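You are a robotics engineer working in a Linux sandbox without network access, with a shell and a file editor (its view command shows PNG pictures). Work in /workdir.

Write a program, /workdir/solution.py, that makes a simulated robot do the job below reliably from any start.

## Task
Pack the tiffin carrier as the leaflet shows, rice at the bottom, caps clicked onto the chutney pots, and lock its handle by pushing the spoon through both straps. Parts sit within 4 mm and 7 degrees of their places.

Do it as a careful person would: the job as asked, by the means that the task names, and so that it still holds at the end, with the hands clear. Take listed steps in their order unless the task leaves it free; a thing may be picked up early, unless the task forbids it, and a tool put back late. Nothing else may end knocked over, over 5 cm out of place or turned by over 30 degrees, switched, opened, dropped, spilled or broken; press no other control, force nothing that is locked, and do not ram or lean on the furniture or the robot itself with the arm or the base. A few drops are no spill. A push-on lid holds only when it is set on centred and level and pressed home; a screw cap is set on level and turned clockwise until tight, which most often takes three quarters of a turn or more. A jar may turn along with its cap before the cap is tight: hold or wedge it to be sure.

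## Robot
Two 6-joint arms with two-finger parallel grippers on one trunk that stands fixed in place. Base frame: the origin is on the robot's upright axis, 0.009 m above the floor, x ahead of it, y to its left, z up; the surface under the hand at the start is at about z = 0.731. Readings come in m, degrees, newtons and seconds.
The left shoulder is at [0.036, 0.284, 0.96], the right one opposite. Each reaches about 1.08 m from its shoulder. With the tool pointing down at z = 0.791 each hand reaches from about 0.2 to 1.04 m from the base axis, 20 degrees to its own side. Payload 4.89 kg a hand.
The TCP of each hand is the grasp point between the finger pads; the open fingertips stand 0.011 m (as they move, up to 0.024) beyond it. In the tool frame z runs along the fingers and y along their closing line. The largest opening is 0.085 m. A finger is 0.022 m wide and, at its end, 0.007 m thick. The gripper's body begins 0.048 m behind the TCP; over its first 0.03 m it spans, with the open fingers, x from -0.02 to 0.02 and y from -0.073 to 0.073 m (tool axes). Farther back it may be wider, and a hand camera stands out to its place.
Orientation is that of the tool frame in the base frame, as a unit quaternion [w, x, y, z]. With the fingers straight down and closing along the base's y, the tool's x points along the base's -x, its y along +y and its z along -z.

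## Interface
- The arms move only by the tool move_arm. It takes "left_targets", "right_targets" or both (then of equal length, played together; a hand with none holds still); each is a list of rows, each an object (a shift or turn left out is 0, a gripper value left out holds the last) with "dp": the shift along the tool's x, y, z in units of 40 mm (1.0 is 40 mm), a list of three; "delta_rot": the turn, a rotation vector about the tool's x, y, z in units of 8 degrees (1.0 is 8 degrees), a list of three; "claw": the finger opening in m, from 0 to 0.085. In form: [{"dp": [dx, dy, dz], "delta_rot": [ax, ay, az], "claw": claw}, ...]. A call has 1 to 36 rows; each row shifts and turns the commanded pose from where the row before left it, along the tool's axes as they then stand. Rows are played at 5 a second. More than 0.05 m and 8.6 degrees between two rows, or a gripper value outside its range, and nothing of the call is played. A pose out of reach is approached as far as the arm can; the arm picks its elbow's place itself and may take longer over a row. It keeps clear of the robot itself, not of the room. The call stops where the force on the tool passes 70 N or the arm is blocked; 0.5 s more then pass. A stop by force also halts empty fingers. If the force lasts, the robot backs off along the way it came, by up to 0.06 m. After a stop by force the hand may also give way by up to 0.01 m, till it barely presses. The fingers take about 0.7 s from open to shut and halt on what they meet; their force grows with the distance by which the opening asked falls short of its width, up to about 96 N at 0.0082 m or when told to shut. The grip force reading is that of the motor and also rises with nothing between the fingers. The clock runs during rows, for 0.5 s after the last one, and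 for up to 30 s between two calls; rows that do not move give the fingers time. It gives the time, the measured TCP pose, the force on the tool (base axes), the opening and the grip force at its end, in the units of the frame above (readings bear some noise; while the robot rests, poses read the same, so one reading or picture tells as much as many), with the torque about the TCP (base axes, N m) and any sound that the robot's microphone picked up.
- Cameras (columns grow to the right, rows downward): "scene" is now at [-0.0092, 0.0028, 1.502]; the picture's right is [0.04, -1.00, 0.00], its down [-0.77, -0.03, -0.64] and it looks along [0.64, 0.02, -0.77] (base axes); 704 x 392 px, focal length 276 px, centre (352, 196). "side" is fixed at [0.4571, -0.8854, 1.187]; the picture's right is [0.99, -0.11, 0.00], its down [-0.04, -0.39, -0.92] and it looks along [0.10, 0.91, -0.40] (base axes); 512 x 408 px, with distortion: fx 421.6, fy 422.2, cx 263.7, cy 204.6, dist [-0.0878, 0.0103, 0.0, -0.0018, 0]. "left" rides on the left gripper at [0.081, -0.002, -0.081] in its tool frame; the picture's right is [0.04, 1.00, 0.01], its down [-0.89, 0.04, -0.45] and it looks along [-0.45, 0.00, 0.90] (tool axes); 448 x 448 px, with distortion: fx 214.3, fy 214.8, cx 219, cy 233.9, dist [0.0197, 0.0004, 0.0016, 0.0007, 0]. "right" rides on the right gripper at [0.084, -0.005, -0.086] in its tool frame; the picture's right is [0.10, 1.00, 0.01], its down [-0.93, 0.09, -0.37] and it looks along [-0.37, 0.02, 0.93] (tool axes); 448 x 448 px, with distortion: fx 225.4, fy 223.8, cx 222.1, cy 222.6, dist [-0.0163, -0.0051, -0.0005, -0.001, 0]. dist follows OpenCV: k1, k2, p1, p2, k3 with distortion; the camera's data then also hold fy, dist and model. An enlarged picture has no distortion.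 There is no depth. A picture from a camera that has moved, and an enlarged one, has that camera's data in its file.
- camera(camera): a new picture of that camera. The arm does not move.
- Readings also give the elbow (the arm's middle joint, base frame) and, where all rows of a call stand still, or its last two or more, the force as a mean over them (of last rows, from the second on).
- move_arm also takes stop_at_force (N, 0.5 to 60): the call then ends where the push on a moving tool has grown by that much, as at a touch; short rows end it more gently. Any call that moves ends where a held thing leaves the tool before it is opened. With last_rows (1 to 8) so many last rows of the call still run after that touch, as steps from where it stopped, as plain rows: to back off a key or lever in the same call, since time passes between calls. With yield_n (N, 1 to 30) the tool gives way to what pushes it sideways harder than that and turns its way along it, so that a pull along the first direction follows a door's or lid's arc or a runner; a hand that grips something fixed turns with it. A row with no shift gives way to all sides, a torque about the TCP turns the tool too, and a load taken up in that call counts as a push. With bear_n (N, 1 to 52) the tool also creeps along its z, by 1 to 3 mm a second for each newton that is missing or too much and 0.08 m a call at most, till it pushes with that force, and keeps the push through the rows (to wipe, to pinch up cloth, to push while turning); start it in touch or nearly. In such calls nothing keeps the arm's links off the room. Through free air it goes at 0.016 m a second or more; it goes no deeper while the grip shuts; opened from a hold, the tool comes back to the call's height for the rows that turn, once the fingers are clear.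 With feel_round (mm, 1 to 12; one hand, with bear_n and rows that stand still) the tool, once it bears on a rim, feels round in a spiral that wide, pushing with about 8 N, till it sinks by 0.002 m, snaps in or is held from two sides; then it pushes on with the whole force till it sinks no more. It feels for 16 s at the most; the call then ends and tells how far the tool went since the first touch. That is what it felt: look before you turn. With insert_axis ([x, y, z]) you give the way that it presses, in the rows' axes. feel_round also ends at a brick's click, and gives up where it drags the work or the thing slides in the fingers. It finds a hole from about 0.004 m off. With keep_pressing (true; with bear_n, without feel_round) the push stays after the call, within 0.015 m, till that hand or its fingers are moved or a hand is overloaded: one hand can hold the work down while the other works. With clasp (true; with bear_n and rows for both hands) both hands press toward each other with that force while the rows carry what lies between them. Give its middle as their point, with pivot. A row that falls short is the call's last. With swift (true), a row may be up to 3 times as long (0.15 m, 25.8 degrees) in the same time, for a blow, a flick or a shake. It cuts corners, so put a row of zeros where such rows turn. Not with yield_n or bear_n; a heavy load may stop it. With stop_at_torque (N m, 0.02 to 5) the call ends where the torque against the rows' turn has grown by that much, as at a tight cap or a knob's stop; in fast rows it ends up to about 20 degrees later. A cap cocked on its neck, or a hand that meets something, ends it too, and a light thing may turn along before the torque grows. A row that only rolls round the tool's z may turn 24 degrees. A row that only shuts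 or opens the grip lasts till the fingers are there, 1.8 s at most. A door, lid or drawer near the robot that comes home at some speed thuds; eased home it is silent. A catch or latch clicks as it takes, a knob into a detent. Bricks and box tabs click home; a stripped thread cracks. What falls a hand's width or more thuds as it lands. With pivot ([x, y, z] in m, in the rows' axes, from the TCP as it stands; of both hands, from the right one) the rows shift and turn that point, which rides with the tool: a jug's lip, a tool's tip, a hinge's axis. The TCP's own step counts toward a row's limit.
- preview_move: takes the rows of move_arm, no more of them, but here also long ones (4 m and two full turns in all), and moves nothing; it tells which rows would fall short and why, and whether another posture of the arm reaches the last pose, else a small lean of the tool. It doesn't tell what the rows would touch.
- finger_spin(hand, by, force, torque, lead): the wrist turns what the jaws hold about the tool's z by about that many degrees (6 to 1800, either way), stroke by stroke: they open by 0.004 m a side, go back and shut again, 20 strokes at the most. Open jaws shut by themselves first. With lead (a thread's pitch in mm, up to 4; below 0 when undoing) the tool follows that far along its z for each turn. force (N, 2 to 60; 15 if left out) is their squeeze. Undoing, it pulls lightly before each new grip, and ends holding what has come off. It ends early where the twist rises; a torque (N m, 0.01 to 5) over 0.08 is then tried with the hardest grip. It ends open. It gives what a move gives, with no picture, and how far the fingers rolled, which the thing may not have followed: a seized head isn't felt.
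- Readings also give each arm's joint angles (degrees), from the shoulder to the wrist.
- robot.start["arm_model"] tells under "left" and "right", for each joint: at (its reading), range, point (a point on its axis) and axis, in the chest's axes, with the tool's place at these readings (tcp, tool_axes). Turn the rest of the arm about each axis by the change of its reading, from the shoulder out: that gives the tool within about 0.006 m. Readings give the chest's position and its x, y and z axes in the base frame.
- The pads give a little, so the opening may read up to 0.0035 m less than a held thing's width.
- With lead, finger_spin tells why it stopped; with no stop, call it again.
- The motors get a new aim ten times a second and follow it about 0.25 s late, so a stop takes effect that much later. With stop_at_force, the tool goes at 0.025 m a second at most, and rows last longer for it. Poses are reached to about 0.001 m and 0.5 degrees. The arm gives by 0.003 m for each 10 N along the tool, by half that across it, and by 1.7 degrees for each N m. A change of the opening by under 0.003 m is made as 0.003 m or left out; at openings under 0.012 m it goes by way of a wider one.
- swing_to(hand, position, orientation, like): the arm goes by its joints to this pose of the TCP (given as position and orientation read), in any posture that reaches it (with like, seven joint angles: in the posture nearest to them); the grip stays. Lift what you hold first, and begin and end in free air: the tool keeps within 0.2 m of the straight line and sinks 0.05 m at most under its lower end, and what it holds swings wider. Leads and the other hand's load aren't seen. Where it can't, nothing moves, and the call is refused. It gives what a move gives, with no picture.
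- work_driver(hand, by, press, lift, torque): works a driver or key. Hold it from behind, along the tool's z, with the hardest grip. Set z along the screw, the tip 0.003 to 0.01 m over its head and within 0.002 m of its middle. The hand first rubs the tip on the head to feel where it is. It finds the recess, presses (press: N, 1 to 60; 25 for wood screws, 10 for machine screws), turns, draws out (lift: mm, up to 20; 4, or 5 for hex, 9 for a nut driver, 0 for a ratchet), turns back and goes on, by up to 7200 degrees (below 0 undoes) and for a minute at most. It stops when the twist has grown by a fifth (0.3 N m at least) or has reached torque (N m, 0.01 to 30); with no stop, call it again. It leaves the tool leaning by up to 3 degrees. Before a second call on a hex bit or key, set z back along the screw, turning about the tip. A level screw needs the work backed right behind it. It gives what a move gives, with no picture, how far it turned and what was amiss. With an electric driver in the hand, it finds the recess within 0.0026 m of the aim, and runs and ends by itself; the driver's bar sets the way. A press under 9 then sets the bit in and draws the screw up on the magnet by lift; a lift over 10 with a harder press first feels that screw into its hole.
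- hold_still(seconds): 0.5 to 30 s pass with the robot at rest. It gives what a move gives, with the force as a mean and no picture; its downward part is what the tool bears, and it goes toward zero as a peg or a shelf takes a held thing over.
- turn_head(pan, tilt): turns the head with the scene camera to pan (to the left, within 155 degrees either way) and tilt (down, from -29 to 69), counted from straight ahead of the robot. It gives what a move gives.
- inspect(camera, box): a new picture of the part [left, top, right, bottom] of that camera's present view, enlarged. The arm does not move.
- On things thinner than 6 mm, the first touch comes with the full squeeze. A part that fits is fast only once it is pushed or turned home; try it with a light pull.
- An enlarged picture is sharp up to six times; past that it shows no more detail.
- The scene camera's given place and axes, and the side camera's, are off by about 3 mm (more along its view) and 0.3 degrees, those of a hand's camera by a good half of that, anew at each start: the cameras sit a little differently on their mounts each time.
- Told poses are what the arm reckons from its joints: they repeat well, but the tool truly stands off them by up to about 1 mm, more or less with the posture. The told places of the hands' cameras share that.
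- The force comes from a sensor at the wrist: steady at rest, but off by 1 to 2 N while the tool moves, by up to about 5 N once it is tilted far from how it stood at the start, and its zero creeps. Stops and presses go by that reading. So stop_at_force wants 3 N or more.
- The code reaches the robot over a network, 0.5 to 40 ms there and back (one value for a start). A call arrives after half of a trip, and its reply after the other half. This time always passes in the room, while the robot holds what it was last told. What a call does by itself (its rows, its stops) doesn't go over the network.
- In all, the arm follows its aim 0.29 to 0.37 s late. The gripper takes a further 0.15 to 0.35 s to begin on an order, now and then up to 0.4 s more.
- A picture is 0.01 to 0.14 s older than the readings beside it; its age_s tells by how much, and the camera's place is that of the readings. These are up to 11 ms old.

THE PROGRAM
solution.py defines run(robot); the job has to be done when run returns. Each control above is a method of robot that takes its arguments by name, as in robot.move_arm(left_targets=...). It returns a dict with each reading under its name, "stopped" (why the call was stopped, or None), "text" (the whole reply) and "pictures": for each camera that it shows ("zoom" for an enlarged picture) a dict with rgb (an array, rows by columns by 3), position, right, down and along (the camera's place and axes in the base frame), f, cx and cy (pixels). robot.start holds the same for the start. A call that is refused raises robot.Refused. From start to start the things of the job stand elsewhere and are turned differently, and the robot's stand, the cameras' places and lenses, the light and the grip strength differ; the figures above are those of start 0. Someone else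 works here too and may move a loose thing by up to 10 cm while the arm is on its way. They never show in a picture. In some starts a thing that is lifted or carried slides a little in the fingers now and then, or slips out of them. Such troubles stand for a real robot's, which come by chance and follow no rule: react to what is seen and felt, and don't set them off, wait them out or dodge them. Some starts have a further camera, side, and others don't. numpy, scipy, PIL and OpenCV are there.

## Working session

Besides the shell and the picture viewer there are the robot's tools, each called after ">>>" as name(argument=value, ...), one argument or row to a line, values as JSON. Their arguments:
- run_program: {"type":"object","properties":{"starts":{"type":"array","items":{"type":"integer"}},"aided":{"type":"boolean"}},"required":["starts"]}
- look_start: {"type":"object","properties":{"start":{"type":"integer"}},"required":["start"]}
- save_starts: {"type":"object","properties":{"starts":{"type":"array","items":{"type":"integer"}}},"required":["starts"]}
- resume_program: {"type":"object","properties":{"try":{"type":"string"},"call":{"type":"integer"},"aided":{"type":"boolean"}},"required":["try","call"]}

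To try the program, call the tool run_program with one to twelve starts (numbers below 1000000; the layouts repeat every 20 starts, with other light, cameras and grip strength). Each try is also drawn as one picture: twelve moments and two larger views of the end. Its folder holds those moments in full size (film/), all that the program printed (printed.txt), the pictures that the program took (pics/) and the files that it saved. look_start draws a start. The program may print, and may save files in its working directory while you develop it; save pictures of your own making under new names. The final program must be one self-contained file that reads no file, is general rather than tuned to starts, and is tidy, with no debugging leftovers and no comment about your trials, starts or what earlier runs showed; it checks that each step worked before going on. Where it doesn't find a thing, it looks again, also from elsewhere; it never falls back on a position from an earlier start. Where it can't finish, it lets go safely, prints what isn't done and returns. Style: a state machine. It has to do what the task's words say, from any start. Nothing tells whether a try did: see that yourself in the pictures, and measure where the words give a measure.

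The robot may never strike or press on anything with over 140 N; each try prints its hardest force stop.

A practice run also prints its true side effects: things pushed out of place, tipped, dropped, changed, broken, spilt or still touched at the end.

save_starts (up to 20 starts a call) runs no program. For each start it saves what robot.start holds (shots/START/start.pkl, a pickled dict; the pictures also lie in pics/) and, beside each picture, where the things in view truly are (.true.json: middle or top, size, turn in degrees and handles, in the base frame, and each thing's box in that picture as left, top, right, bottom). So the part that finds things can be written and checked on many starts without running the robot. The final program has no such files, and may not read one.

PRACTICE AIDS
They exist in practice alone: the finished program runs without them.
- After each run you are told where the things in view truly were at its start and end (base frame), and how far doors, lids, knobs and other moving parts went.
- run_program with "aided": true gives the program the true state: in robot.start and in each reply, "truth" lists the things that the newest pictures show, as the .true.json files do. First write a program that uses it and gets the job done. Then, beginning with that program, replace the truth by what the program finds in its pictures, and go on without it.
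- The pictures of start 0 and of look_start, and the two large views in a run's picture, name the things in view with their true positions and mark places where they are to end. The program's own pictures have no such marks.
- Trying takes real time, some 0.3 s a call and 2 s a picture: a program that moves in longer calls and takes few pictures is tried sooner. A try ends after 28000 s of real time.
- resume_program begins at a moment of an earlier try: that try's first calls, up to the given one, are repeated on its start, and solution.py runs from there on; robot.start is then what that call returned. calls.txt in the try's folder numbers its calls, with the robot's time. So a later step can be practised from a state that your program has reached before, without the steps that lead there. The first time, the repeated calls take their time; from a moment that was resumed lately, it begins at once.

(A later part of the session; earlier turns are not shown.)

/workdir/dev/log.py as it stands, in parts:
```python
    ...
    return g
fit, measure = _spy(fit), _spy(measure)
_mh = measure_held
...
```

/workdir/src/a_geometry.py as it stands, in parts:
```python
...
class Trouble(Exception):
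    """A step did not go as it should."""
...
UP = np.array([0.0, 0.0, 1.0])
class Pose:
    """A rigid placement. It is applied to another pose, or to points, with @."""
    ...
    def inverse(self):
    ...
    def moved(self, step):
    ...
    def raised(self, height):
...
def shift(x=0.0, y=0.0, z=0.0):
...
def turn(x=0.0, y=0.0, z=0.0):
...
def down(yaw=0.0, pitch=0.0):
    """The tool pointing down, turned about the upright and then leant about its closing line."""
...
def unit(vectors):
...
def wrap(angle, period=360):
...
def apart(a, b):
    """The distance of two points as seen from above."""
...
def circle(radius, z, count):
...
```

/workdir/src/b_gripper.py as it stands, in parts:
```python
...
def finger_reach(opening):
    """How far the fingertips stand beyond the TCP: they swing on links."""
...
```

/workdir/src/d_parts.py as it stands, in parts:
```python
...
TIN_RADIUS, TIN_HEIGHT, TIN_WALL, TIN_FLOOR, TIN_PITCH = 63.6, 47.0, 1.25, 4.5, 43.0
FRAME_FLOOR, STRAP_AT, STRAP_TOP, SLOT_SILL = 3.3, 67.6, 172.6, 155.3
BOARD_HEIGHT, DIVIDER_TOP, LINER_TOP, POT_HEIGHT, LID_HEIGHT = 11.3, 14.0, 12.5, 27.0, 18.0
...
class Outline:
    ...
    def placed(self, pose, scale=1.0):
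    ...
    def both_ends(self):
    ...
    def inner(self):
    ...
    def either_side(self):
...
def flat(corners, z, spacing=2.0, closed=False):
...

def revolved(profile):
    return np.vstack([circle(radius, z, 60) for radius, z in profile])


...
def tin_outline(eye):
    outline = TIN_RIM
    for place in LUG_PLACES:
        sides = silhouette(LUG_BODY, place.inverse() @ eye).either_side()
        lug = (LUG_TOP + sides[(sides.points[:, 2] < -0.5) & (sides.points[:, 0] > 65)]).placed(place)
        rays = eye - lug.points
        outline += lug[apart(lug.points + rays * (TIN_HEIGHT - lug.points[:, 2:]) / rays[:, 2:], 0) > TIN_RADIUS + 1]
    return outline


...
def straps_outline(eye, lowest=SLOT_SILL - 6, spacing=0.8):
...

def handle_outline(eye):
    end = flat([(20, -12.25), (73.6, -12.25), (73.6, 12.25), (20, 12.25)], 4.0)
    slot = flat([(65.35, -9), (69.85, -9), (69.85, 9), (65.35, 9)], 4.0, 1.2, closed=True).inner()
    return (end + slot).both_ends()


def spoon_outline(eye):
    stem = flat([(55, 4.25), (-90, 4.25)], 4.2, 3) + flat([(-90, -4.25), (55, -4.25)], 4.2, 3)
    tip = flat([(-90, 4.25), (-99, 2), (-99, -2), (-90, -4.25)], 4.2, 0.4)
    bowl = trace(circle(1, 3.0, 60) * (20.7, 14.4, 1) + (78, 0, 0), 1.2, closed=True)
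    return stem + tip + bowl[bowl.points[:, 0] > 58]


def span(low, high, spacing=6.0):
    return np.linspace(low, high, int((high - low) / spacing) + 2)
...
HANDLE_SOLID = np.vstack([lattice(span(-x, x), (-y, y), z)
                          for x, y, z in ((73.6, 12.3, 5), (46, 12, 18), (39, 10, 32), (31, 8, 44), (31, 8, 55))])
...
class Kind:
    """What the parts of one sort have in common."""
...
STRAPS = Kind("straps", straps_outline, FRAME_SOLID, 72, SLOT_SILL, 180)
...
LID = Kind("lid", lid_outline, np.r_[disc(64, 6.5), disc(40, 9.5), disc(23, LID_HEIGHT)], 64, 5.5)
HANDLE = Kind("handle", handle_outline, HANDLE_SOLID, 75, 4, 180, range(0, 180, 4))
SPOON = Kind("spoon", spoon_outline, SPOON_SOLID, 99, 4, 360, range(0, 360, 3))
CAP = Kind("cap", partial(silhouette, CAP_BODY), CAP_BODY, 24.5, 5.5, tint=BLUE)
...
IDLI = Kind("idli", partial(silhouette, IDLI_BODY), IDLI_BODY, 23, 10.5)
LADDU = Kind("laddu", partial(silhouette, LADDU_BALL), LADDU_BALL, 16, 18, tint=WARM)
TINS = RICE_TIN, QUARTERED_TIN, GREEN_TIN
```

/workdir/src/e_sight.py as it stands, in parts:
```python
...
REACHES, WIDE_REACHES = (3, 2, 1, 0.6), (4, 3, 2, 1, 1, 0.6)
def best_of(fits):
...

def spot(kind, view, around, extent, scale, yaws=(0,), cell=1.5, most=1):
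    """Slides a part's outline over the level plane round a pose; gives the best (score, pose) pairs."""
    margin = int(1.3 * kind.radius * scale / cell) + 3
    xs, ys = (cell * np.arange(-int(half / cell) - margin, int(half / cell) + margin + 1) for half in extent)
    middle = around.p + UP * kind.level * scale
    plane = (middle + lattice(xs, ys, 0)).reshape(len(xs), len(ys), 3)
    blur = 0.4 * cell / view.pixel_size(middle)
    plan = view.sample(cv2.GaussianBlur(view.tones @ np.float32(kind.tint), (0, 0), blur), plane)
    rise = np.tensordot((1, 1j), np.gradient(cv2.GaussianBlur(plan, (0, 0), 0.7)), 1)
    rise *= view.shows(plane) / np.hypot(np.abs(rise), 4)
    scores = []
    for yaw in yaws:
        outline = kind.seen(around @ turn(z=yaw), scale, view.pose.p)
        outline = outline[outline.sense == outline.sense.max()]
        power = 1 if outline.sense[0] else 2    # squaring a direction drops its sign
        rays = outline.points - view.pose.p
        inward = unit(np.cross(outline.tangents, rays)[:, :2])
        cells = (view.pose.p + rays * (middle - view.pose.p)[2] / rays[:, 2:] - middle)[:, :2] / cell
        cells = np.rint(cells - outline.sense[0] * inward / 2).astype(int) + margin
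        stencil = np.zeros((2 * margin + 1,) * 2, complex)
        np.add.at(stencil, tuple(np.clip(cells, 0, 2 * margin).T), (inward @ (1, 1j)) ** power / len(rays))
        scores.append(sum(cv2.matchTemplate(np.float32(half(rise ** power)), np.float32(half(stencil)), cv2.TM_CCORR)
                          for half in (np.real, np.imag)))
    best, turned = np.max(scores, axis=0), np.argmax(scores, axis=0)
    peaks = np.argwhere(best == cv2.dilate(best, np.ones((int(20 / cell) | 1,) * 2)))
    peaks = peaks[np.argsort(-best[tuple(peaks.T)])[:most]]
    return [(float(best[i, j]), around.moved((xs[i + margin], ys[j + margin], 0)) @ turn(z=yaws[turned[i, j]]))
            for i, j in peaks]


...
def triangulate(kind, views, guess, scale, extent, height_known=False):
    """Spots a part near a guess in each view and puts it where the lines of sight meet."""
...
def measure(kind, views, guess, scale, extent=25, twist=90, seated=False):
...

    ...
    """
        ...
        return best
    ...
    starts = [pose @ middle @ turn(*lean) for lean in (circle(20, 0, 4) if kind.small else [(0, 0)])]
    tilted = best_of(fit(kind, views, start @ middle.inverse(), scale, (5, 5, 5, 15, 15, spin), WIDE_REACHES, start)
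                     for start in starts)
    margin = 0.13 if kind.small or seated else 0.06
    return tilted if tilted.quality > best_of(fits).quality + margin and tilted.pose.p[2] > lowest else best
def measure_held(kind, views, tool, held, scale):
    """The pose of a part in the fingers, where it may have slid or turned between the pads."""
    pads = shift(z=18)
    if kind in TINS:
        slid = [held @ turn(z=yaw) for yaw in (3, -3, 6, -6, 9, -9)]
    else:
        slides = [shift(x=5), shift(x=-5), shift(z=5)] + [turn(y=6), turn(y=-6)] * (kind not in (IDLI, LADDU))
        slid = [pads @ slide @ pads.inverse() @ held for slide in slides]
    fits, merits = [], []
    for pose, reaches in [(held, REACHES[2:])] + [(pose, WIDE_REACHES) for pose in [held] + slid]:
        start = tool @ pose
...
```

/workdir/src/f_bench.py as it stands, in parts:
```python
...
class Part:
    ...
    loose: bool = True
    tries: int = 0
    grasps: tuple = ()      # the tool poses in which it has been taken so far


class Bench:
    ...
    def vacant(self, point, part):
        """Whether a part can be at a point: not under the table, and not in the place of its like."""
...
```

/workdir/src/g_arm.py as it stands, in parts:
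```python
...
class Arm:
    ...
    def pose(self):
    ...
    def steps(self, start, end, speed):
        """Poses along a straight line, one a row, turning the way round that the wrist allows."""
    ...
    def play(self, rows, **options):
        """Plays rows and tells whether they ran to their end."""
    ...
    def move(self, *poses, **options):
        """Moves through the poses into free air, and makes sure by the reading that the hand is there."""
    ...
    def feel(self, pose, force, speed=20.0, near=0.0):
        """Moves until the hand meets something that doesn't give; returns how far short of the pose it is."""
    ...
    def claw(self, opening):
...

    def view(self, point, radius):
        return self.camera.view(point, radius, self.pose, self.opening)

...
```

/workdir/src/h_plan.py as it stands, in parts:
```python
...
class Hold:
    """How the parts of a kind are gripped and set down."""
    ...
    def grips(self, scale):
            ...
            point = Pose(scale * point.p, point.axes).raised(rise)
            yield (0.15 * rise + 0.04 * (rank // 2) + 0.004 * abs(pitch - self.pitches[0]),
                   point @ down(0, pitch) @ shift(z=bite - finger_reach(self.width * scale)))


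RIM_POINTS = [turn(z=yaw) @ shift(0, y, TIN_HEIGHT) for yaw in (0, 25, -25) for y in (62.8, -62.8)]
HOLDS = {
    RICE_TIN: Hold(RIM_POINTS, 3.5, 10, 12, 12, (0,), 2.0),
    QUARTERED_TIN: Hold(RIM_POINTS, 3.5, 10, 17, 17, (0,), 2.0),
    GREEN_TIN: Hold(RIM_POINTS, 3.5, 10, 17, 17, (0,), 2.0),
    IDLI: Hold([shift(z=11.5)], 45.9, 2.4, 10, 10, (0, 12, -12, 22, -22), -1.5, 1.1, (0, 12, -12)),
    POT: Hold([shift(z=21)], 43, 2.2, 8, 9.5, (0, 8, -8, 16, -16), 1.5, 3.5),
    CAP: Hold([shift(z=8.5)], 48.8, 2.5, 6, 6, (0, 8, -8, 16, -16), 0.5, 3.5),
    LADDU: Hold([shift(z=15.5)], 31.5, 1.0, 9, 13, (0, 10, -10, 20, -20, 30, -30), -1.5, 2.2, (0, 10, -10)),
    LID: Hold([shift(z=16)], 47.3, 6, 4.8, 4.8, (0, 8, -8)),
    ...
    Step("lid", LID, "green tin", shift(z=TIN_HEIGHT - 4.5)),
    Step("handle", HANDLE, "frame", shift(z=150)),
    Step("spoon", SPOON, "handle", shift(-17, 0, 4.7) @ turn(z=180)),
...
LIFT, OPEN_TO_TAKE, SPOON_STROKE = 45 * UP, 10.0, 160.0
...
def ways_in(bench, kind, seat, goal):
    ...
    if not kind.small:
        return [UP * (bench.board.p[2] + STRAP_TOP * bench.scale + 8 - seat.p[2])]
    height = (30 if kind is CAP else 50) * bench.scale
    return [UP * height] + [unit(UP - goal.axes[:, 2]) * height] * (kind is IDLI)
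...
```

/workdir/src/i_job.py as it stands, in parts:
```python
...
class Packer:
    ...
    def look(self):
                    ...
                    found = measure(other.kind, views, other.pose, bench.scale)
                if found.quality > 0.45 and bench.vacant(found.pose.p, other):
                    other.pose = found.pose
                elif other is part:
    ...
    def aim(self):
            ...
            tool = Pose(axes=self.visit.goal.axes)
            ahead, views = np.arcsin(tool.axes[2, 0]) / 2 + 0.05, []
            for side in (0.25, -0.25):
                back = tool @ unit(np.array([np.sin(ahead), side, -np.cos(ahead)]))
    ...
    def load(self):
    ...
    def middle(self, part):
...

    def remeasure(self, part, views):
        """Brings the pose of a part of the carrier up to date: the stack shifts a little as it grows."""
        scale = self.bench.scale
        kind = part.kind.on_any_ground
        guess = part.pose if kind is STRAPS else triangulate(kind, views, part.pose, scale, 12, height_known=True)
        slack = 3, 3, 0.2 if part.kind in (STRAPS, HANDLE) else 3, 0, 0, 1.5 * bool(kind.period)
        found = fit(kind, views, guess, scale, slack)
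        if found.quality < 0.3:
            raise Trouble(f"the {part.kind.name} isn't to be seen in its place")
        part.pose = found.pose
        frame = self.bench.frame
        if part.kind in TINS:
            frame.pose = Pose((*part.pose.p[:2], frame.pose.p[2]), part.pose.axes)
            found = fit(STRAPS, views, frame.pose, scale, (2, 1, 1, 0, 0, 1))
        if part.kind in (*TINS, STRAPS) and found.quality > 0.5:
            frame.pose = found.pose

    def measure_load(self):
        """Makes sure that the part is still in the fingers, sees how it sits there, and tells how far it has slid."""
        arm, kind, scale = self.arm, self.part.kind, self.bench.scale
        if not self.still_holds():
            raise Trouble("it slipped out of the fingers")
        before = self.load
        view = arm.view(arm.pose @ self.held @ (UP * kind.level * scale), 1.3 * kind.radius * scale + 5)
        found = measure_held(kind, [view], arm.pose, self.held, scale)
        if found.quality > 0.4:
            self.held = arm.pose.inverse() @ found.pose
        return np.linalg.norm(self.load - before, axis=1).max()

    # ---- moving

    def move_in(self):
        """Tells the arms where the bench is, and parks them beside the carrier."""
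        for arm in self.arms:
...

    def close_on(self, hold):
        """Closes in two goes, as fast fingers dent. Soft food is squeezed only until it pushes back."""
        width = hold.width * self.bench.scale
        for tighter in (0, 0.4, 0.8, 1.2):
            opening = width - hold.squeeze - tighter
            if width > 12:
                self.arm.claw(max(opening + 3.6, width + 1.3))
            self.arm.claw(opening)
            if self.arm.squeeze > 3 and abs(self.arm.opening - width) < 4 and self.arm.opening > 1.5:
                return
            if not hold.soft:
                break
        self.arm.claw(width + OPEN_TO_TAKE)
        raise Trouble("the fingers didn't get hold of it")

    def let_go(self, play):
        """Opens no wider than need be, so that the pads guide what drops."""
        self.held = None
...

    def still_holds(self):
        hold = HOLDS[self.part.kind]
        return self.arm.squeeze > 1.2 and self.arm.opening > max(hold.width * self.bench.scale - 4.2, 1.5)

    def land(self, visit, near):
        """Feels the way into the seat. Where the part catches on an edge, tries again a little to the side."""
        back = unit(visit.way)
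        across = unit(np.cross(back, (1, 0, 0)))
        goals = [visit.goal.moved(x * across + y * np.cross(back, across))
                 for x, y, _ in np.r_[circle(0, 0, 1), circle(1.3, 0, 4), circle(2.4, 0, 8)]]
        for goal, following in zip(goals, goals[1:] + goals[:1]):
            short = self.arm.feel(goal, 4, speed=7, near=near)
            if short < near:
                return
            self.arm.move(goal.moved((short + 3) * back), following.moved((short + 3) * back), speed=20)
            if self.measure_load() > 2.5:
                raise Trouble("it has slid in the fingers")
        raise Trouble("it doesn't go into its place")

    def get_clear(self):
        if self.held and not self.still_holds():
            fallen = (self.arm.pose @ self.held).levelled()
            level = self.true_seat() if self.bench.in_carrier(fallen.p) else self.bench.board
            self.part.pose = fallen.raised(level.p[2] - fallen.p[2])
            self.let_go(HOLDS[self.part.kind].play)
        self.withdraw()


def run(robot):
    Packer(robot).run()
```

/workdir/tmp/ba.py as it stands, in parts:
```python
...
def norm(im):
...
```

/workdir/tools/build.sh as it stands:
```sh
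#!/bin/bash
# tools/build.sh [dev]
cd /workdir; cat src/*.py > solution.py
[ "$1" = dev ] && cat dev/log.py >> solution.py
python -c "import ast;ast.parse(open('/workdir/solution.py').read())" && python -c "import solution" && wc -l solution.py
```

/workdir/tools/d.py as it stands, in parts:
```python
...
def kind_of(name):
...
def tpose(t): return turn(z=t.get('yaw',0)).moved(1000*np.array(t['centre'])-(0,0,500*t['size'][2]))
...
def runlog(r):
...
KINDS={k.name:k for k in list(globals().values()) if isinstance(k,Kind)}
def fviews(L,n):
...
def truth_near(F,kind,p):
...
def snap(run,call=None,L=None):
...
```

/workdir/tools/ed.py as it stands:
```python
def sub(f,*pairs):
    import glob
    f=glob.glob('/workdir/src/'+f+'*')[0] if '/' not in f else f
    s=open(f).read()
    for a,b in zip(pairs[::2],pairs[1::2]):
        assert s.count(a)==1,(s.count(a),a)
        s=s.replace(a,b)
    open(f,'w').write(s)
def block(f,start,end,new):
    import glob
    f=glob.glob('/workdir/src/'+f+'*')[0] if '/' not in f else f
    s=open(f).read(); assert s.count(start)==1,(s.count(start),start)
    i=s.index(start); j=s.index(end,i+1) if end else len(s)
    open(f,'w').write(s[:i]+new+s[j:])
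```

View /workdir/tmp/a.png

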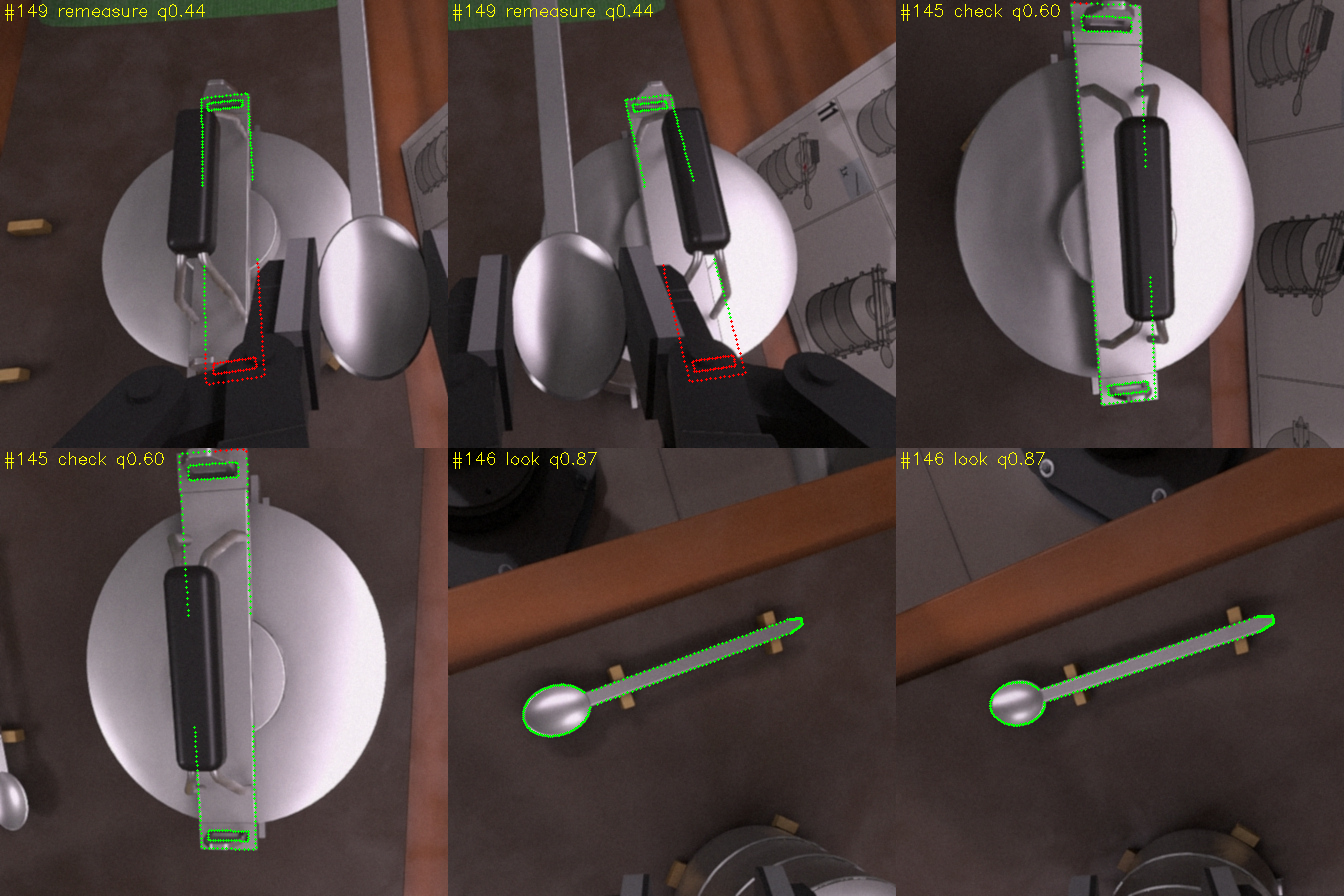

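```bash
cd /workdir && python tools/t.py 024_start9 58 112 | cut -c1-175 | head -48; python tools/s.py 024 2>/dev/null | head -40
```

```text
== 024_start9
60 #3 look rice tin q 0.79 [668.5 201.1 751.] d [1.5 1. -1.3] yaw 58.1 tilt 0.0 | err [0.5 1.1 -0.] yaw 0.1 tilt* 0
60 PLAN rice tin
60 cost 0.15 [611.5 236.6 812.7] yaw -122 pitch -0.0 roll 0.0 way [0. 0. 45.] cpu 0.1
60 TAKE rice tin left
63 #4 take rice tin q 0.91 [668.7 201.8 751.4] d [0.2 0.7 0.4] yaw 57.9 tilt 0.0 | err [0.7 1.8 0.4] yaw -0.1 tilt* 0
65 l feel [611.7 237.1 812.6] F [0.6, 0.1, 0.4] w 14.0 g 0.1
66 l claw 0.0 [611.8 237. 812.6] F [0.7, -0.5, 0.6] w 4.0 g 28.5
67 l {'stop_at_force': 9} [611.4 236.8 857.9] F [0.0, -0.2, -2.6] w 4.0 g 29.0
68 #5 measure_load rice tin q 0.85 [666.8 202.9 795.1] d [-1.6 1.2 -1.3] yaw 58.2 tilt 0.7 | err [1.1 1.8 0.1] yaw 0.2 tilt* 1
69 AIM rice tin
73 #6 remeasure frame q 0.77 [803.8 -40.1 752.] d [0. -0.1 -0.2] yaw 84.4 tilt 0.0
74 #7 measure_load rice tin q 0.86 [778.2 -93. 966.8] d [-0.2 -0.2 -0.2] yaw 84.5 tilt 0.3 | err [1.2 1.9 0.8] yaw 0.5 tilt* 1
74 cost 0.06 [738.5 -33.9 815.6] yaw -96 pitch -0.2 roll 0.6 way [0. 0. 189.2] cpu 0.4
74 PLACE rice tin
81 l feel [738.4 -33.8 821.4] F [0.1, -0.4, -0.9] w 4.0 g 28.6 TOUCH
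82 l feel [738.3 -33.7 821.4] F [0.2, 0.0, -1.4] w 4.0 g 29.0 TOUCH
84 #8 measure_load rice tin q 0.76 [802.2 -40. 760.3] d [-1.9 -0.8 -2.1] yaw 84.2 tilt 1.9 | err [-0.2 1.5 4.2] yaw 0.2 tilt* 1
84 !! TROUBLE it has slid in the fingers
84 RECOVER rice tin
86 AIM rice tin
90 #9 remeasure frame q 0.76 [803.8 -40.1 752.2] d [-0.1 0.1 0.2] yaw 84.4 tilt 0.0
91 #10 measure_load rice tin q 0.76 [769.5 -94.5 966.3] d [-0.9 0. -1.1] yaw 84.4 tilt 0.7 | err [-0.3 1.6 4.3] yaw 0.4 tilt* 2
91 cost 0.06 [738.7 -34.4 816.6] yaw -96 pitch 1.5 roll 2.8 way [0. 0. 189.] cpu 0.4
91 PLACE rice tin
98 l feel [738.3 -34.8 824.2] F [0.2, 0.4, -1.2] w 4.0 g 28.9 TOUCH
99 l feel [738.3 -34.8 824.1] F [0.1, 0.0, -1.0] w 4.0 g 28.6 TOUCH
101 #11 measure_load rice tin q 0.70 [801.9 -39.1 761.2] d [-2.2 -0.5 -2.6] yaw 84.2 tilt 2.1 | err [-1.2 1.2 5.2] yaw 0.2 tilt* 1
101 !! TROUBLE it has slid in the fingers
101 RECOVER rice tin
103 AIM rice tin
107 #12 remeasure frame q 0.61 [803. -39.8 751.6] d [-0.3 0.3 -0.7] yaw 84.5 tilt 0.0
108 #13 measure_load rice tin q 0.39 [751.2 -94.5 966.9] d [-0.3 -1.6 0.1] yaw 77.3 tilt 0.5 | err [4.2 -1.3 19.9] yaw -7.7 tilt* 12
108 cost 0.06 [738. -34.6 816.5] yaw -96 pitch 2.5 roll 4.6 way [0. 0. 189.6] cpu 0.4
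108 PLACE rice tin
109 l [738.7 -34.6 1029.4] F [-0.1, -0.1, -0.5] w 0.0 g 24.8 stopped in row 4 (left hand): the held thing left the tool; the commanded pose is now the measured one ['heard: th
109 !! TROUBLE the left arm did not get where it was sent
109 RECOVER rice tin
110 l claw 13.7 [738.7 -34.6 1029.4] F [0.1, -0.1, -0.7] w 14.0 g 0.0
110 LOOK rice tin left
024_start3 #102 429 laddu q0.89 [-2.8  0.2  3.6] [-0.  0. -0.]
024_start3 #113 463 laddu q0.84 [-2. -0.  4.] [ 0. -0.  0.]
024_start3 #136 556 spoon q0.95 [-0.9 -0.3  3.7] [0.2 0.6 0.1]
024_start5 #126 511 lid q0.46 [1.3 0.5 5.6] [-0.4 -0.4 -0. ]
024_start5 #174 735 spoon q0.45 [0.4 0.3 0.3] [ 0.8  7.  -1. ]
024_start5 #176 742 spoon q0.84 [-1.6 -0.6 -1.3] [-1.   1.9  1.3]
024_start5 #178 755 spoon q0.68 [-1.   0.1 -0.6] [-0.4  5.3  0.4]
024_start5 #179 758 spoon q0.63 [ 0.  -0.1  0. ] [-0.4  6.1  0.9]
024_start9 #13 108 rice tin q0.39 [6.4 0.1 0.4] [-0.5 -0.9  6.9]
```

```bash
cd /workdir && cat > tools/k.py <<'E'
# python tools/k.py RUNGLOB : after each check of a large part: true offsets of the stack vs measured straps (along, across)
import sys; sys.path.insert(0,'/workdir/tools')
from d import *
np.set_printoptions(precision=1)
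for r in sorted(glob.glob('/workdir/runs/'+sys.argv[1]+'*')):
    L=pickle.load(open(r+'/log.pkl','rb')); fr=None; out=[]
    for F in L[1]:
        if F['kind'] in('frame','straps') and F['quality']>.5: fr=Pose(*F['pose'])
        if F['who']=='check' and not KINDS[F['kind']].small and F['kind']!='spoon':
            t=truth_near(F,KINDS[F['kind']],Pose(*F['pose']))
            if t: out.append('%s %s %.1f'%(F['kind'][:5],(fr.inverse()@tpose(t).p)[:2],wrap(t['yaw']-fr.yaw,180)))
    print(r[14:],*out,sep=' | ')
E
python tools/k.py '02[14]'; cat > tmp/h1.py <<'E'
import sys; sys.path.insert(0,'/workdir/tools')
from d import *
Q={'idli':[],'laddu':[]}; E={'idli':[],'laddu':[]}
for r in sorted(glob.glob('/workdir/runs/024*')):
    L=pickle.load(open(r+'/log.pkl','rb')); last=None
    for n,F in enumerate(L[1]):
        if F['who']=='measure_load' and F['kind'] in Q:
            Q[F['kind']].append(F['quality']); last=(F['kind'],Pose(*F['views'][0][2]).inverse()@Pose(*F['pose']))
        if F['who']=='check' and last:
            k,vs,g,p,s=fviews(L,n); E[last[0]].append(measure_held(KINDS[last[0]],vs[:1],Pose(*F['views'][0][2]),last[1],s).quality); last=None
for k in Q: print(k,np.sort(Q[k])[:10],np.median(Q[k]),'empty',np.sort(E[k])[-6:])
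E
python tmp/h1.py
```

```text
021_start2 | rice  [-0.1 -0.2] 0.6 | quart [-0.6 -0.2] -0.6
021_start3 | rice  [-0.2  0.3] 0.5 | quart [-0.2  0.3] 0.5
021_start4 | rice  [1.1 0.6] 0.2 | quart [ 0.2 -0.5] 0.2 | green [ 2.1 -1.6] 0.1 | lid [ 2.5 -0.6] -47.0 | handl [ 0.1 -0.5] 0.1
021_start9
024_start2 | rice  [-1.4 -1.4] -0.4 | quart [-1.5  0.2] 0.0
024_start3 | rice  [-0.5  0.1] -0.5 | quart [-2.6 -0.7] 0.5 | green [-1.9 -0.9] 0.7 | lid [ 3.7 -1.7] 21.9 | handl [-0.2 -0.7] -0.1
024_start5 | rice  [1.6 0. ] 0.3 | quart [0.5 0.9] 0.3 | green [0.2 0.7] -0.6 | lid [ 3.8 -0. ] -63.7 | lid [-2.  -1.8] -63.7 | handl [-0.6  0.3] -0.3
024_start6 | rice  [-0.6 -0.8] -0.1 | quart [-0.6  0.2] 0.9
024_start7 | rice  [0.8 0.4] 1.0 | quart [0.8 1.4] 1.0 | green [ 2.4 -0.5] 0.2
024_start8 | rice  [ 0.6 -0.5] 0.4 | quart [ 1.6 -0.5] -0.6 | green [ 2.8 -0.2] 0.6
024_start9
idli [0.71 0.75 0.76 0.79 0.83 0.83 0.84 0.84 0.84 0.85] 0.8740813281849702 empty [0.11 0.12 0.13 0.14 0.18 0.18]
laddu [0.76 0.84 0.88 0.88 0.89 0.9  0.91 0.94 0.96 0.97] 0.8908373930733602 empty [0. 0. 0. 0. 0.]
```

```bash
cd /workdir && cat > tools/k.py <<'E'
# python tools/k.py RUNGLOB : true positions of the stack (along, across straps; vs. first frame pose) whenever they change
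import sys; sys.path.insert(0,'/workdir/tools')
from d import *
np.set_printoptions(precision=1)
for r in sorted(glob.glob('/workdir/runs/'+sys.argv[1]+'*')):
    L=pickle.load(open(r+'/log.pkl','rb')); fr=None; last={}; print(r[14:]); cur=''
    for n,F in enumerate(L[1]):
        if F['kind']=='frame': fr=Pose(*F['pose'])
        if not fr: continue
        if F['who']=='take': cur=F['kind']
        now={kind_of(t['name']).name[:5]:(fr.inverse()@tpose(t).p)[:2] for t in F['truth'] or [] if kind_of(t['name']) in (*TINS,LID,HANDLE) and t['size'][0]<.26 and apart(tpose(t).p,fr.p)<9 and tpose(t).p[2]<fr.p[2]+170}
        if F['kind']=='straps' and F['quality']>.5: now['strap']=(fr.inverse()@F['pose'][0])[:2]
        ch=[k for k in now if k not in last or apart(now[k],last[k])>1]
        if ch: print('  #%d %s(%s)'%(n,F['who'][:5],cur),*['%s %s'%(k,now[k]) for k in ch]); last.update({k:now[k] for k in ch})
E
python tools/k.py '024_start[358]'
```

```text
024_start3
  #9 check(rice tin) rice  [-0.5  0.1]
  #16 check(quartered tin) rice  [-0.6 -0.9] quart [-2.6 -0.7]
  #23 remea(idli) strap [-0.   0.2]
  #33 remea(idli) strap [-2.3 -1. ]
  #36 remea(idli) strap [ 0.4 -0.2]
  #61 remea(green tin) strap [-0.7  0.2]
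  #63 check(green tin) green [-2.6 -0.7]
  #90 look(cap) rice  [-2.5  0.3] quart [-0.5  0.1] green [0.5 0. ]
  #96 remea(cap) strap [-2.5  0.9]
  #98 look(cap) quart [-0.6 -0.9]
  #104 remea(laddu) strap [-2.5 -0.3]
  #124 remea(lid) strap [-2.2  0.7]
  #126 check(lid) lid [ 1.4 -1.1]
  #133 check(handle) handl [-2.5  0.3]
024_start5
  #10 check(rice tin) rice  [1.6 0. ]
  #17 check(quartered tin) quart [0.5 0.9]
  #23 remea(idli) strap [0.6 1.2]
  #45 remea(idli) strap [-0.3  0.3]
  #61 remea(green tin) strap [0.2 1.2]
  #63 check(green tin) green [0.4 1.9]
  #81 remea(pot) green [0.5 0.9]
  #89 remea(cap) green [0.4 1.9]
  #92 look(cap) rice  [-1.3 -0.3] quart [-0.2 -1.2] green [ 0.7 -1.1]
  #97 remea(cap) green [ 0.9 -2.1]
  #98 remea(cap) strap [-2.2 -0.5]
  #100 look(cap) green [ 1.7 -1. ]
  #104 remea(laddu) strap [-1.3 -1.1]
  #126 measu(lid) quart [ 0.7 -1.1] green [-1.1 -2.3] lid [ 3.7 -0.8]
  #130 check(lid) quart [-1.2 -1.3] green [-3.2 -1.5] lid [ 1.7 -1. ]
  #138 check(lid) lid [-4.1 -2.6]
  #145 check(handle) green [-3.1 -2.5] handl [-1.2 -1.3]
  #151 measu(spoon) rice  [2.6 0.1] quart [ 1.7 -1. ] green [-0.2 -1.2] lid [-0.1 -2.2] handl [ 3.7 -0.8]
  #166 check(spoon) green [ 0.7 -1.1]
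  #175 remea(spoon) handl [-5.9 -4.8]
  #177 measu(spoon) handl [-5.7 -6.8]
  #178 measu(spoon) quart [ 3.7 -0.8] green [5.6 0.5] lid [5.6 0.5]
  #179 measu(spoon) rice  [0.4 1.9] quart [0.5 0.9] green [2.4 2.1] lid [1.5 1. ]
024_start8
  #9 check(rice tin) rice  [ 0.6 -0.5]
  #17 check(quartered tin) quart [ 1.6 -0.5]
  #27 remea(idli) strap [ 2.9 -0.3]
  #30 remea(idli) strap [-0.1 -0.2]
  #49 remea(idli) strap [-1.2 -1. ]
  #56 remea(idli) strap [-0.2 -0.3]
  #67 check(green tin) green [ 2.6 -0.6]
  #81 remea(pot) strap [ 1.9 -0.6]
  #84 remea(pot) strap [ 0.3 -1. ]
  #92 remea(cap) strap [-0.4 -0.1]
```

```bash
cd /workdir && cat > tmp/e1.py <<'E'
import sys; sys.path.insert(0,'/workdir/tools')
from ed import *
# ---- parts
block('d_','def handle_outline','def spoon_outline','''def handle_outline(eye):
    """The plate and its slots, as far as the grip above them doesn't hide them."""
    end = flat([(20, -12.25), (73.6, -12.25), (73.6, 12.25), (20, 12.25)], 4.0)
    slot = flat([(65.35, -9), (69.85, -9), (69.85, 9), (65.35, 9)], 4.0, 1.2, closed=True).inner()
    plate = (end + slot).both_ends()
    return plate[np.any(np.abs(sighted(plate.points, eye, 48)) > (33, 9.5), axis=1)]


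def seated_handle_outline(eye):
    tips = straps_outline(eye + HANDLE_SEAT * UP, HANDLE_SEAT + 4).placed(shift(z=-HANDLE_SEAT))
    return handle_outline(eye).either_side() + tips


''')
sub('d_','def revolved(profile):','''def sighted(points, eye, z):
    """Where the lines of sight to some points pass a height."""
    rays = eye - points
    return points[:, :2] + rays[:, :2] * (z - points[:, 2:]) / rays[:, 2:]


def revolved(profile):''',
'''        rays = eye - lug.points
        outline += lug[apart(lug.points + rays * (TIN_HEIGHT - lug.points[:, 2:]) / rays[:, 2:], 0) > TIN_RADIUS + 1]
''','''        outline += lug[apart(sighted(lug.points, eye, TIN_HEIGHT), 0) > TIN_RADIUS + 1]
''',
'FRAME_FLOOR, STRAP_AT, STRAP_TOP, SLOT_SILL = 3.3, 67.6, 172.6, 155.3','FRAME_FLOOR, STRAP_AT, STRAP_TOP, SLOT_SILL, HANDLE_SEAT = 3.3, 67.6, 172.6, 155.3, 150.0',
'SPOON = Kind("spoon"','SEATED_HANDLE = Kind("seated handle", seated_handle_outline, HANDLE_SOLID, 75, 4, 180, range(0, 180, 4))\nSPOON = Kind("spoon"')
# ---- sight
sub('e_','''    tilted = best_of(fit(kind, views, start @ middle.inverse(), scale, (5, 5, 5, 15, 15, spin), WIDE_REACHES, start)
                     for start in starts)
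''','''    slack = 5, 5, 5, 15 * (kind.name != SPOON.name), 15, spin     # the spoon is too narrow to show a roll
    tilted = best_of(fit(kind, views, start @ middle.inverse(), scale, slack, WIDE_REACHES, start) for start in starts)
''')
block('e_','    pads = shift(z=18)\n','    fits, merits','''    pads = shift(z=18)
    if kind in TINS:
        slid = [held.raised(z) @ turn(z=yaw) for z, yaw in product((0, 5), (0, 3, -3, 6, -6, 9, -9))][1:]
    else:
        slides = [shift(x=5), shift(x=-5), shift(z=5), shift(z=-5)]
        slides += [turn(y=angle) for angle in (6, -6, 14, -14) if kind not in (IDLI, LADDU)]
        slid = [pads @ slide @ pads.inverse() @ held for slide in slides]
''')
# ---- arm
sub('g_','''    def view(self, point, radius):
        return self.camera''','''    def pinches(self, width):
        """Whether the fingers press on something about so wide. A light touch takes several readings to tell."""
        forces = [self.squeeze]
        while len(forces) < 3 and sum(forces) < 1.05:
            self.play([{}])
            forces.append(self.squeeze)
        return sum(forces) > 1.05 and abs(self.opening - width) < 4.5 and self.opening > 1.5

    def view(self, point, radius):
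        return self.camera''')
# ---- plan
sub('h_','RICE_TIN: Hold(RIM_POINTS, 3.5, 10, 12, 12,','RICE_TIN: Hold(RIM_POINTS, 3.5, 10, 13.2, 13.2,',
'45.9, 2.4, 10, 10, (0, 12, -12, 22, -22), -1.5, 1.1,','45.9, 1.5, 10, 10, (0, 12, -12, 22, -22), -1.5, 1.6,',
'31.5, 1.0, 9, 13, (0, 10, -10, 20, -20, 30, -30), -1.5, 2.2,','31.5, 0.25, 9, 13, (0, 10, -10, 20, -20, 30, -30), -1.5, 2.85,',
'''            yield (0.15 * rise + 0.04 * (rank // 2) + 0.004 * abs(pitch - self.pitches[0]),
                   point @ down(0, pitch) @ shift(z=bite - finger_reach(self.width * scale)))
''','''            cost = 0.15 * (rise + self.bite * scale - bite) + 0.04 * (rank // 2) + 0.004 * abs(pitch - self.pitches[0])
            yield cost, point @ down(0, pitch) @ shift(z=bite - finger_reach(self.width * scale))
''','shift(z=150)),','shift(z=HANDLE_SEAT)),',
'''        return [UP * (bench.board.p[2] + STRAP_TOP * bench.scale + 8 - seat.p[2])]
''','''        return [bench.frame.pose @ (UP * (STRAP_TOP * bench.scale + 8)) - seat.p]
''')
sub('f_','    tries: int = 0\n','    tries: int = 0\n    slips: int = 0\n')
# ---- job
sub('i_','''                if found.quality > 0.45 and bench.vacant(found.pose.p, other):
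''','''                likely = other is part or abs(found.pose.p[2] - other.pose.p[2]) < 16
                if found.quality > 0.45 and likely and bench.vacant(found.pose.p, other):
''','''            ahead, views = np.arcsin(tool.axes[2, 0]) / 2 + 0.05, []
''','''            ahead, views = np.arcsin(tool.axes[2, 0]) / (5 if self.part.kind is SPOON else 2) + 0.05, []
''')
block('i_','    def remeasure','    # ---- moving','''    def remeasure(self, part, views):
        """Brings the pose of a part of the carrier up to date: the stack shifts a little as it grows."""
        scale, frame = self.bench.scale, self.bench.frame
        kind = SEATED_HANDLE if part.kind is HANDLE else part.kind.on_any_ground
        guesses = [part.pose]
        if kind is not STRAPS:
            guesses.append(triangulate(kind, views, part.pose, scale, 12, height_known=True))
        slack = 3, 3, 0.2 if kind in (STRAPS, SEATED_HANDLE) else 3, 0, 0, 1.5 * bool(kind.period)
        found = refit(kind, views, guesses, scale, slack)
        if found.quality < 0.3:
            raise Trouble(f"the {part.kind.name} isn't to be seen in its place")
        part.pose = found.pose
        if kind in TINS:
            centred = Pose((*part.pose.p[:2], frame.pose.p[2]), part.pose.axes)
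            found = refit(STRAPS, views, [frame.pose, centred], scale, (2, 1, 0.5, 0, 0, 1))
        if kind in (*TINS, STRAPS) and found.quality > 0.5:
            frame.pose = found.pose

    def still_holds(self):
        """Sees how the part sits in the fingers, if it still does. The grip on soft food is too light to go by."""
        arm, kind, scale = self.arm, self.part.kind, self.bench.scale
        view = arm.view(arm.pose @ self.held @ (UP * kind.level * scale), 1.3 * kind.radius * scale + 5)
        found = measure_held(kind, [view], arm.pose, self.held, scale)
        seen = found.quality > 0.45
        if seen:
            self.held = arm.pose.inverse() @ found.pose
        return seen and HOLDS[kind].soft or arm.pinches(HOLDS[kind].width * scale)

    def measure_load(self):
        if not self.still_holds():
            raise Trouble("it slipped out of the fingers")

''')
sub('e_','def spot(kind,','''def refit(kind, views, guesses, scale, slack):
    """The best fit from several guesses. A fit has to be the better the further it lies from the first guess."""
    def merit(found):
        change = guesses[0].inverse() @ found.pose
        return found.quality - 0.015 * (np.linalg.norm(change.p) + abs(change.yaw))
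    return max((fit(kind, views, guess, scale, slack) for guess in guesses), key=merit)


def spot(kind,''')
block('i_','    def close_on','    def let_go','''    def close_on(self, hold):
        """Closes in two goes, as fast fingers dent.

        Jaws that are sent a millimetre past their first touch press hard, so soft food is felt for in small steps.
        """
        width = hold.width * self.bench.scale
        for tighter in 0.2 * self.part.slips + 0.35 * np.arange(10 if hold.soft else 1):
            opening = width - hold.squeeze - tighter
            if width > 12:
                self.arm.claw(max(opening + 3.2, width + 1.3 - tighter))
            self.arm.claw(opening)
            if self.arm.pinches(width):
                return
        self.arm.claw(width + OPEN_TO_TAKE)
        raise Trouble("the fingers didn't get hold of it")

''')
block('i_','    def still_holds(self):\n        hold','    def get_clear','''    def land(self, visit, near):
        """Feels the way into the seat, making up for what the part slides in the fingers.

        Where the part catches on an edge, it tries again a little to the side.
        """
        arm, back = self.arm, unit(visit.way)
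        across = unit(np.cross(back, (1, 0, 0)))
        dodges = np.r_[circle(0, 0, 1), circle(1.3, 0, 4), circle(2.4, 0, 8)] @ [across, np.cross(back, across), back]
        aim, load, misses = visit.goal, self.load, 0
        for _ in dodges:
            self.measure_load()
            if np.linalg.norm(self.load - load, axis=1).max() > 2:
                aim, load, misses = visit.rest @ self.held.inverse(), self.load, 0
                if np.linalg.norm((aim.inverse() @ visit.goal).rotation) > 4:
                    raise Trouble("it has turned in the fingers")
            goal = aim.moved(dodges[misses])
            arm.move(goal.moved(back * (back @ (arm.goal.p - goal.p))), speed=20)
            short = arm.feel(goal, 4, speed=7, near=near)
            if short < near:
                return
            arm.move(goal.moved((short + 3) * back), speed=20, rest=2)
            misses += 1
        raise Trouble("it doesn't go into its place")

''')
E
python tmp/e1.py && sed -i 's/^fit, measure = _spy(fit), _spy(measure)/fit, measure = _spy(fit), _spy(measure)\n_rf = refit\ndef refit(kind, views, guesses, scale, slack):\n    def remeasure(): return _spy(lambda *a: _rf(kind, views, guesses, scale, slack))(kind, views, guesses[0], scale)\n    return remeasure()/' dev/log.py && tools/build.sh dev && cat > tmp/h2.py <<'E'
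import sys; sys.path.insert(0,'/workdir/tools')
from d import *
np.set_printoptions(precision=1)
def err(F,k,p):
    t=truth_near(F,k,p); return t and (p@(0,0,500*t['size'][2])-1000*np.array(t['centre']),'%.1f'%wrap(p.yaw-t['yaw'],180),'tilt %.1f/%d'%(p.tilt,t['tilt']))
for r,ns in (('024_start9',(8,10,11)),('024_start5',(126,129))):
    L=runlog(r)
    for n in ns:
        F=L[1][n]; k,vs,g,p,s=fviews(L,n); tool=Pose(*F['views'][0][2])
        if n in(8,126): held=tool.inverse()@g
        f=measure_held(k,vs,tool,held,s); held=tool.inverse()@f.pose; print(r,n,'%.2f'%f.quality,*err(F,k,f.pose))
for r in ('024_start3','024_start5','022_start4','021_start4'):
    L=runlog(r)
    for n,F in [(n,F) for n,F in enumerate(L[1]) if F['who']=='remeasure' and F['kind']=='handle'][:1]:
        k,vs,g,p,s=fviews(L,n); g=snap(r,F['views'][0][0],L).packed['handle'].pose
        f=refit(SEATED_HANDLE,vs,[g,triangulate(SEATED_HANDLE,vs,g,s,12,True)],s,(3,3,.2,0,0,1.5)); print(r,n,'%.2f'%F['quality'],*err(F,k,p),'-> %.2f'%f.quality,*err(F,k,f.pose))
E
python tmp/h2.py
```

```text
1743 solution.py
024_start9 8 0.78 [1.2 1.8 0.6] 0.3 tilt 0.6/1
024_start9 10 0.80 [1.2 2.1 0.4] 0.6 tilt 1.7/2
024_start9 11 0.80 [0.5 1.6 1.4] 0.6 tilt 1.3/1
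024_start5 126 0.81 [ 0.5 -0.6 -0.2] 2.5 tilt 15.9/16
024_start5 129 0.85 [ 0.6 -0.9 -0.4] 2.6 tilt 16.7/16
024_start3 137 0.63 [-0.6  0.1  0.8] 0.3 tilt 0.0/0 -> 0.68 [-0.6  0.1  0.8] 0.2 tilt 0.0/0
024_start5 149 0.44 [ 3.3 -0.2 -0.6] 2.8 tilt 0.0/0 -> 0.55 [-0.4 -1.6 -0.6] -0.5 tilt 0.0/0
022_start4 3 0.71 [0.5 1.3 0.4] -0.4 tilt 0.0/0 -> 0.59 [-0.3 -0.3  0.5] -0.1 tilt 0.0/0
021_start4 139 0.54 [-0.1  0.8  0.5] -0.4 tilt 0.0/0 -> 0.63 [-0.2 -0.1  0.5] -0.3 tilt 0.0/0
```

```bash
cd /workdir && python - <<'E'
import sys; sys.path.insert(0,'/workdir/tools')
from ed import *
sub('i_','''            self.part.pose = fallen.raised(level.p[2] - fallen.p[2])
''','''            self.part.pose = fallen.raised(level.p[2] - fallen.p[2])
            self.part.slips += 1
''')
E
tools/build.sh dev
```

```text
1744 solution.py
```

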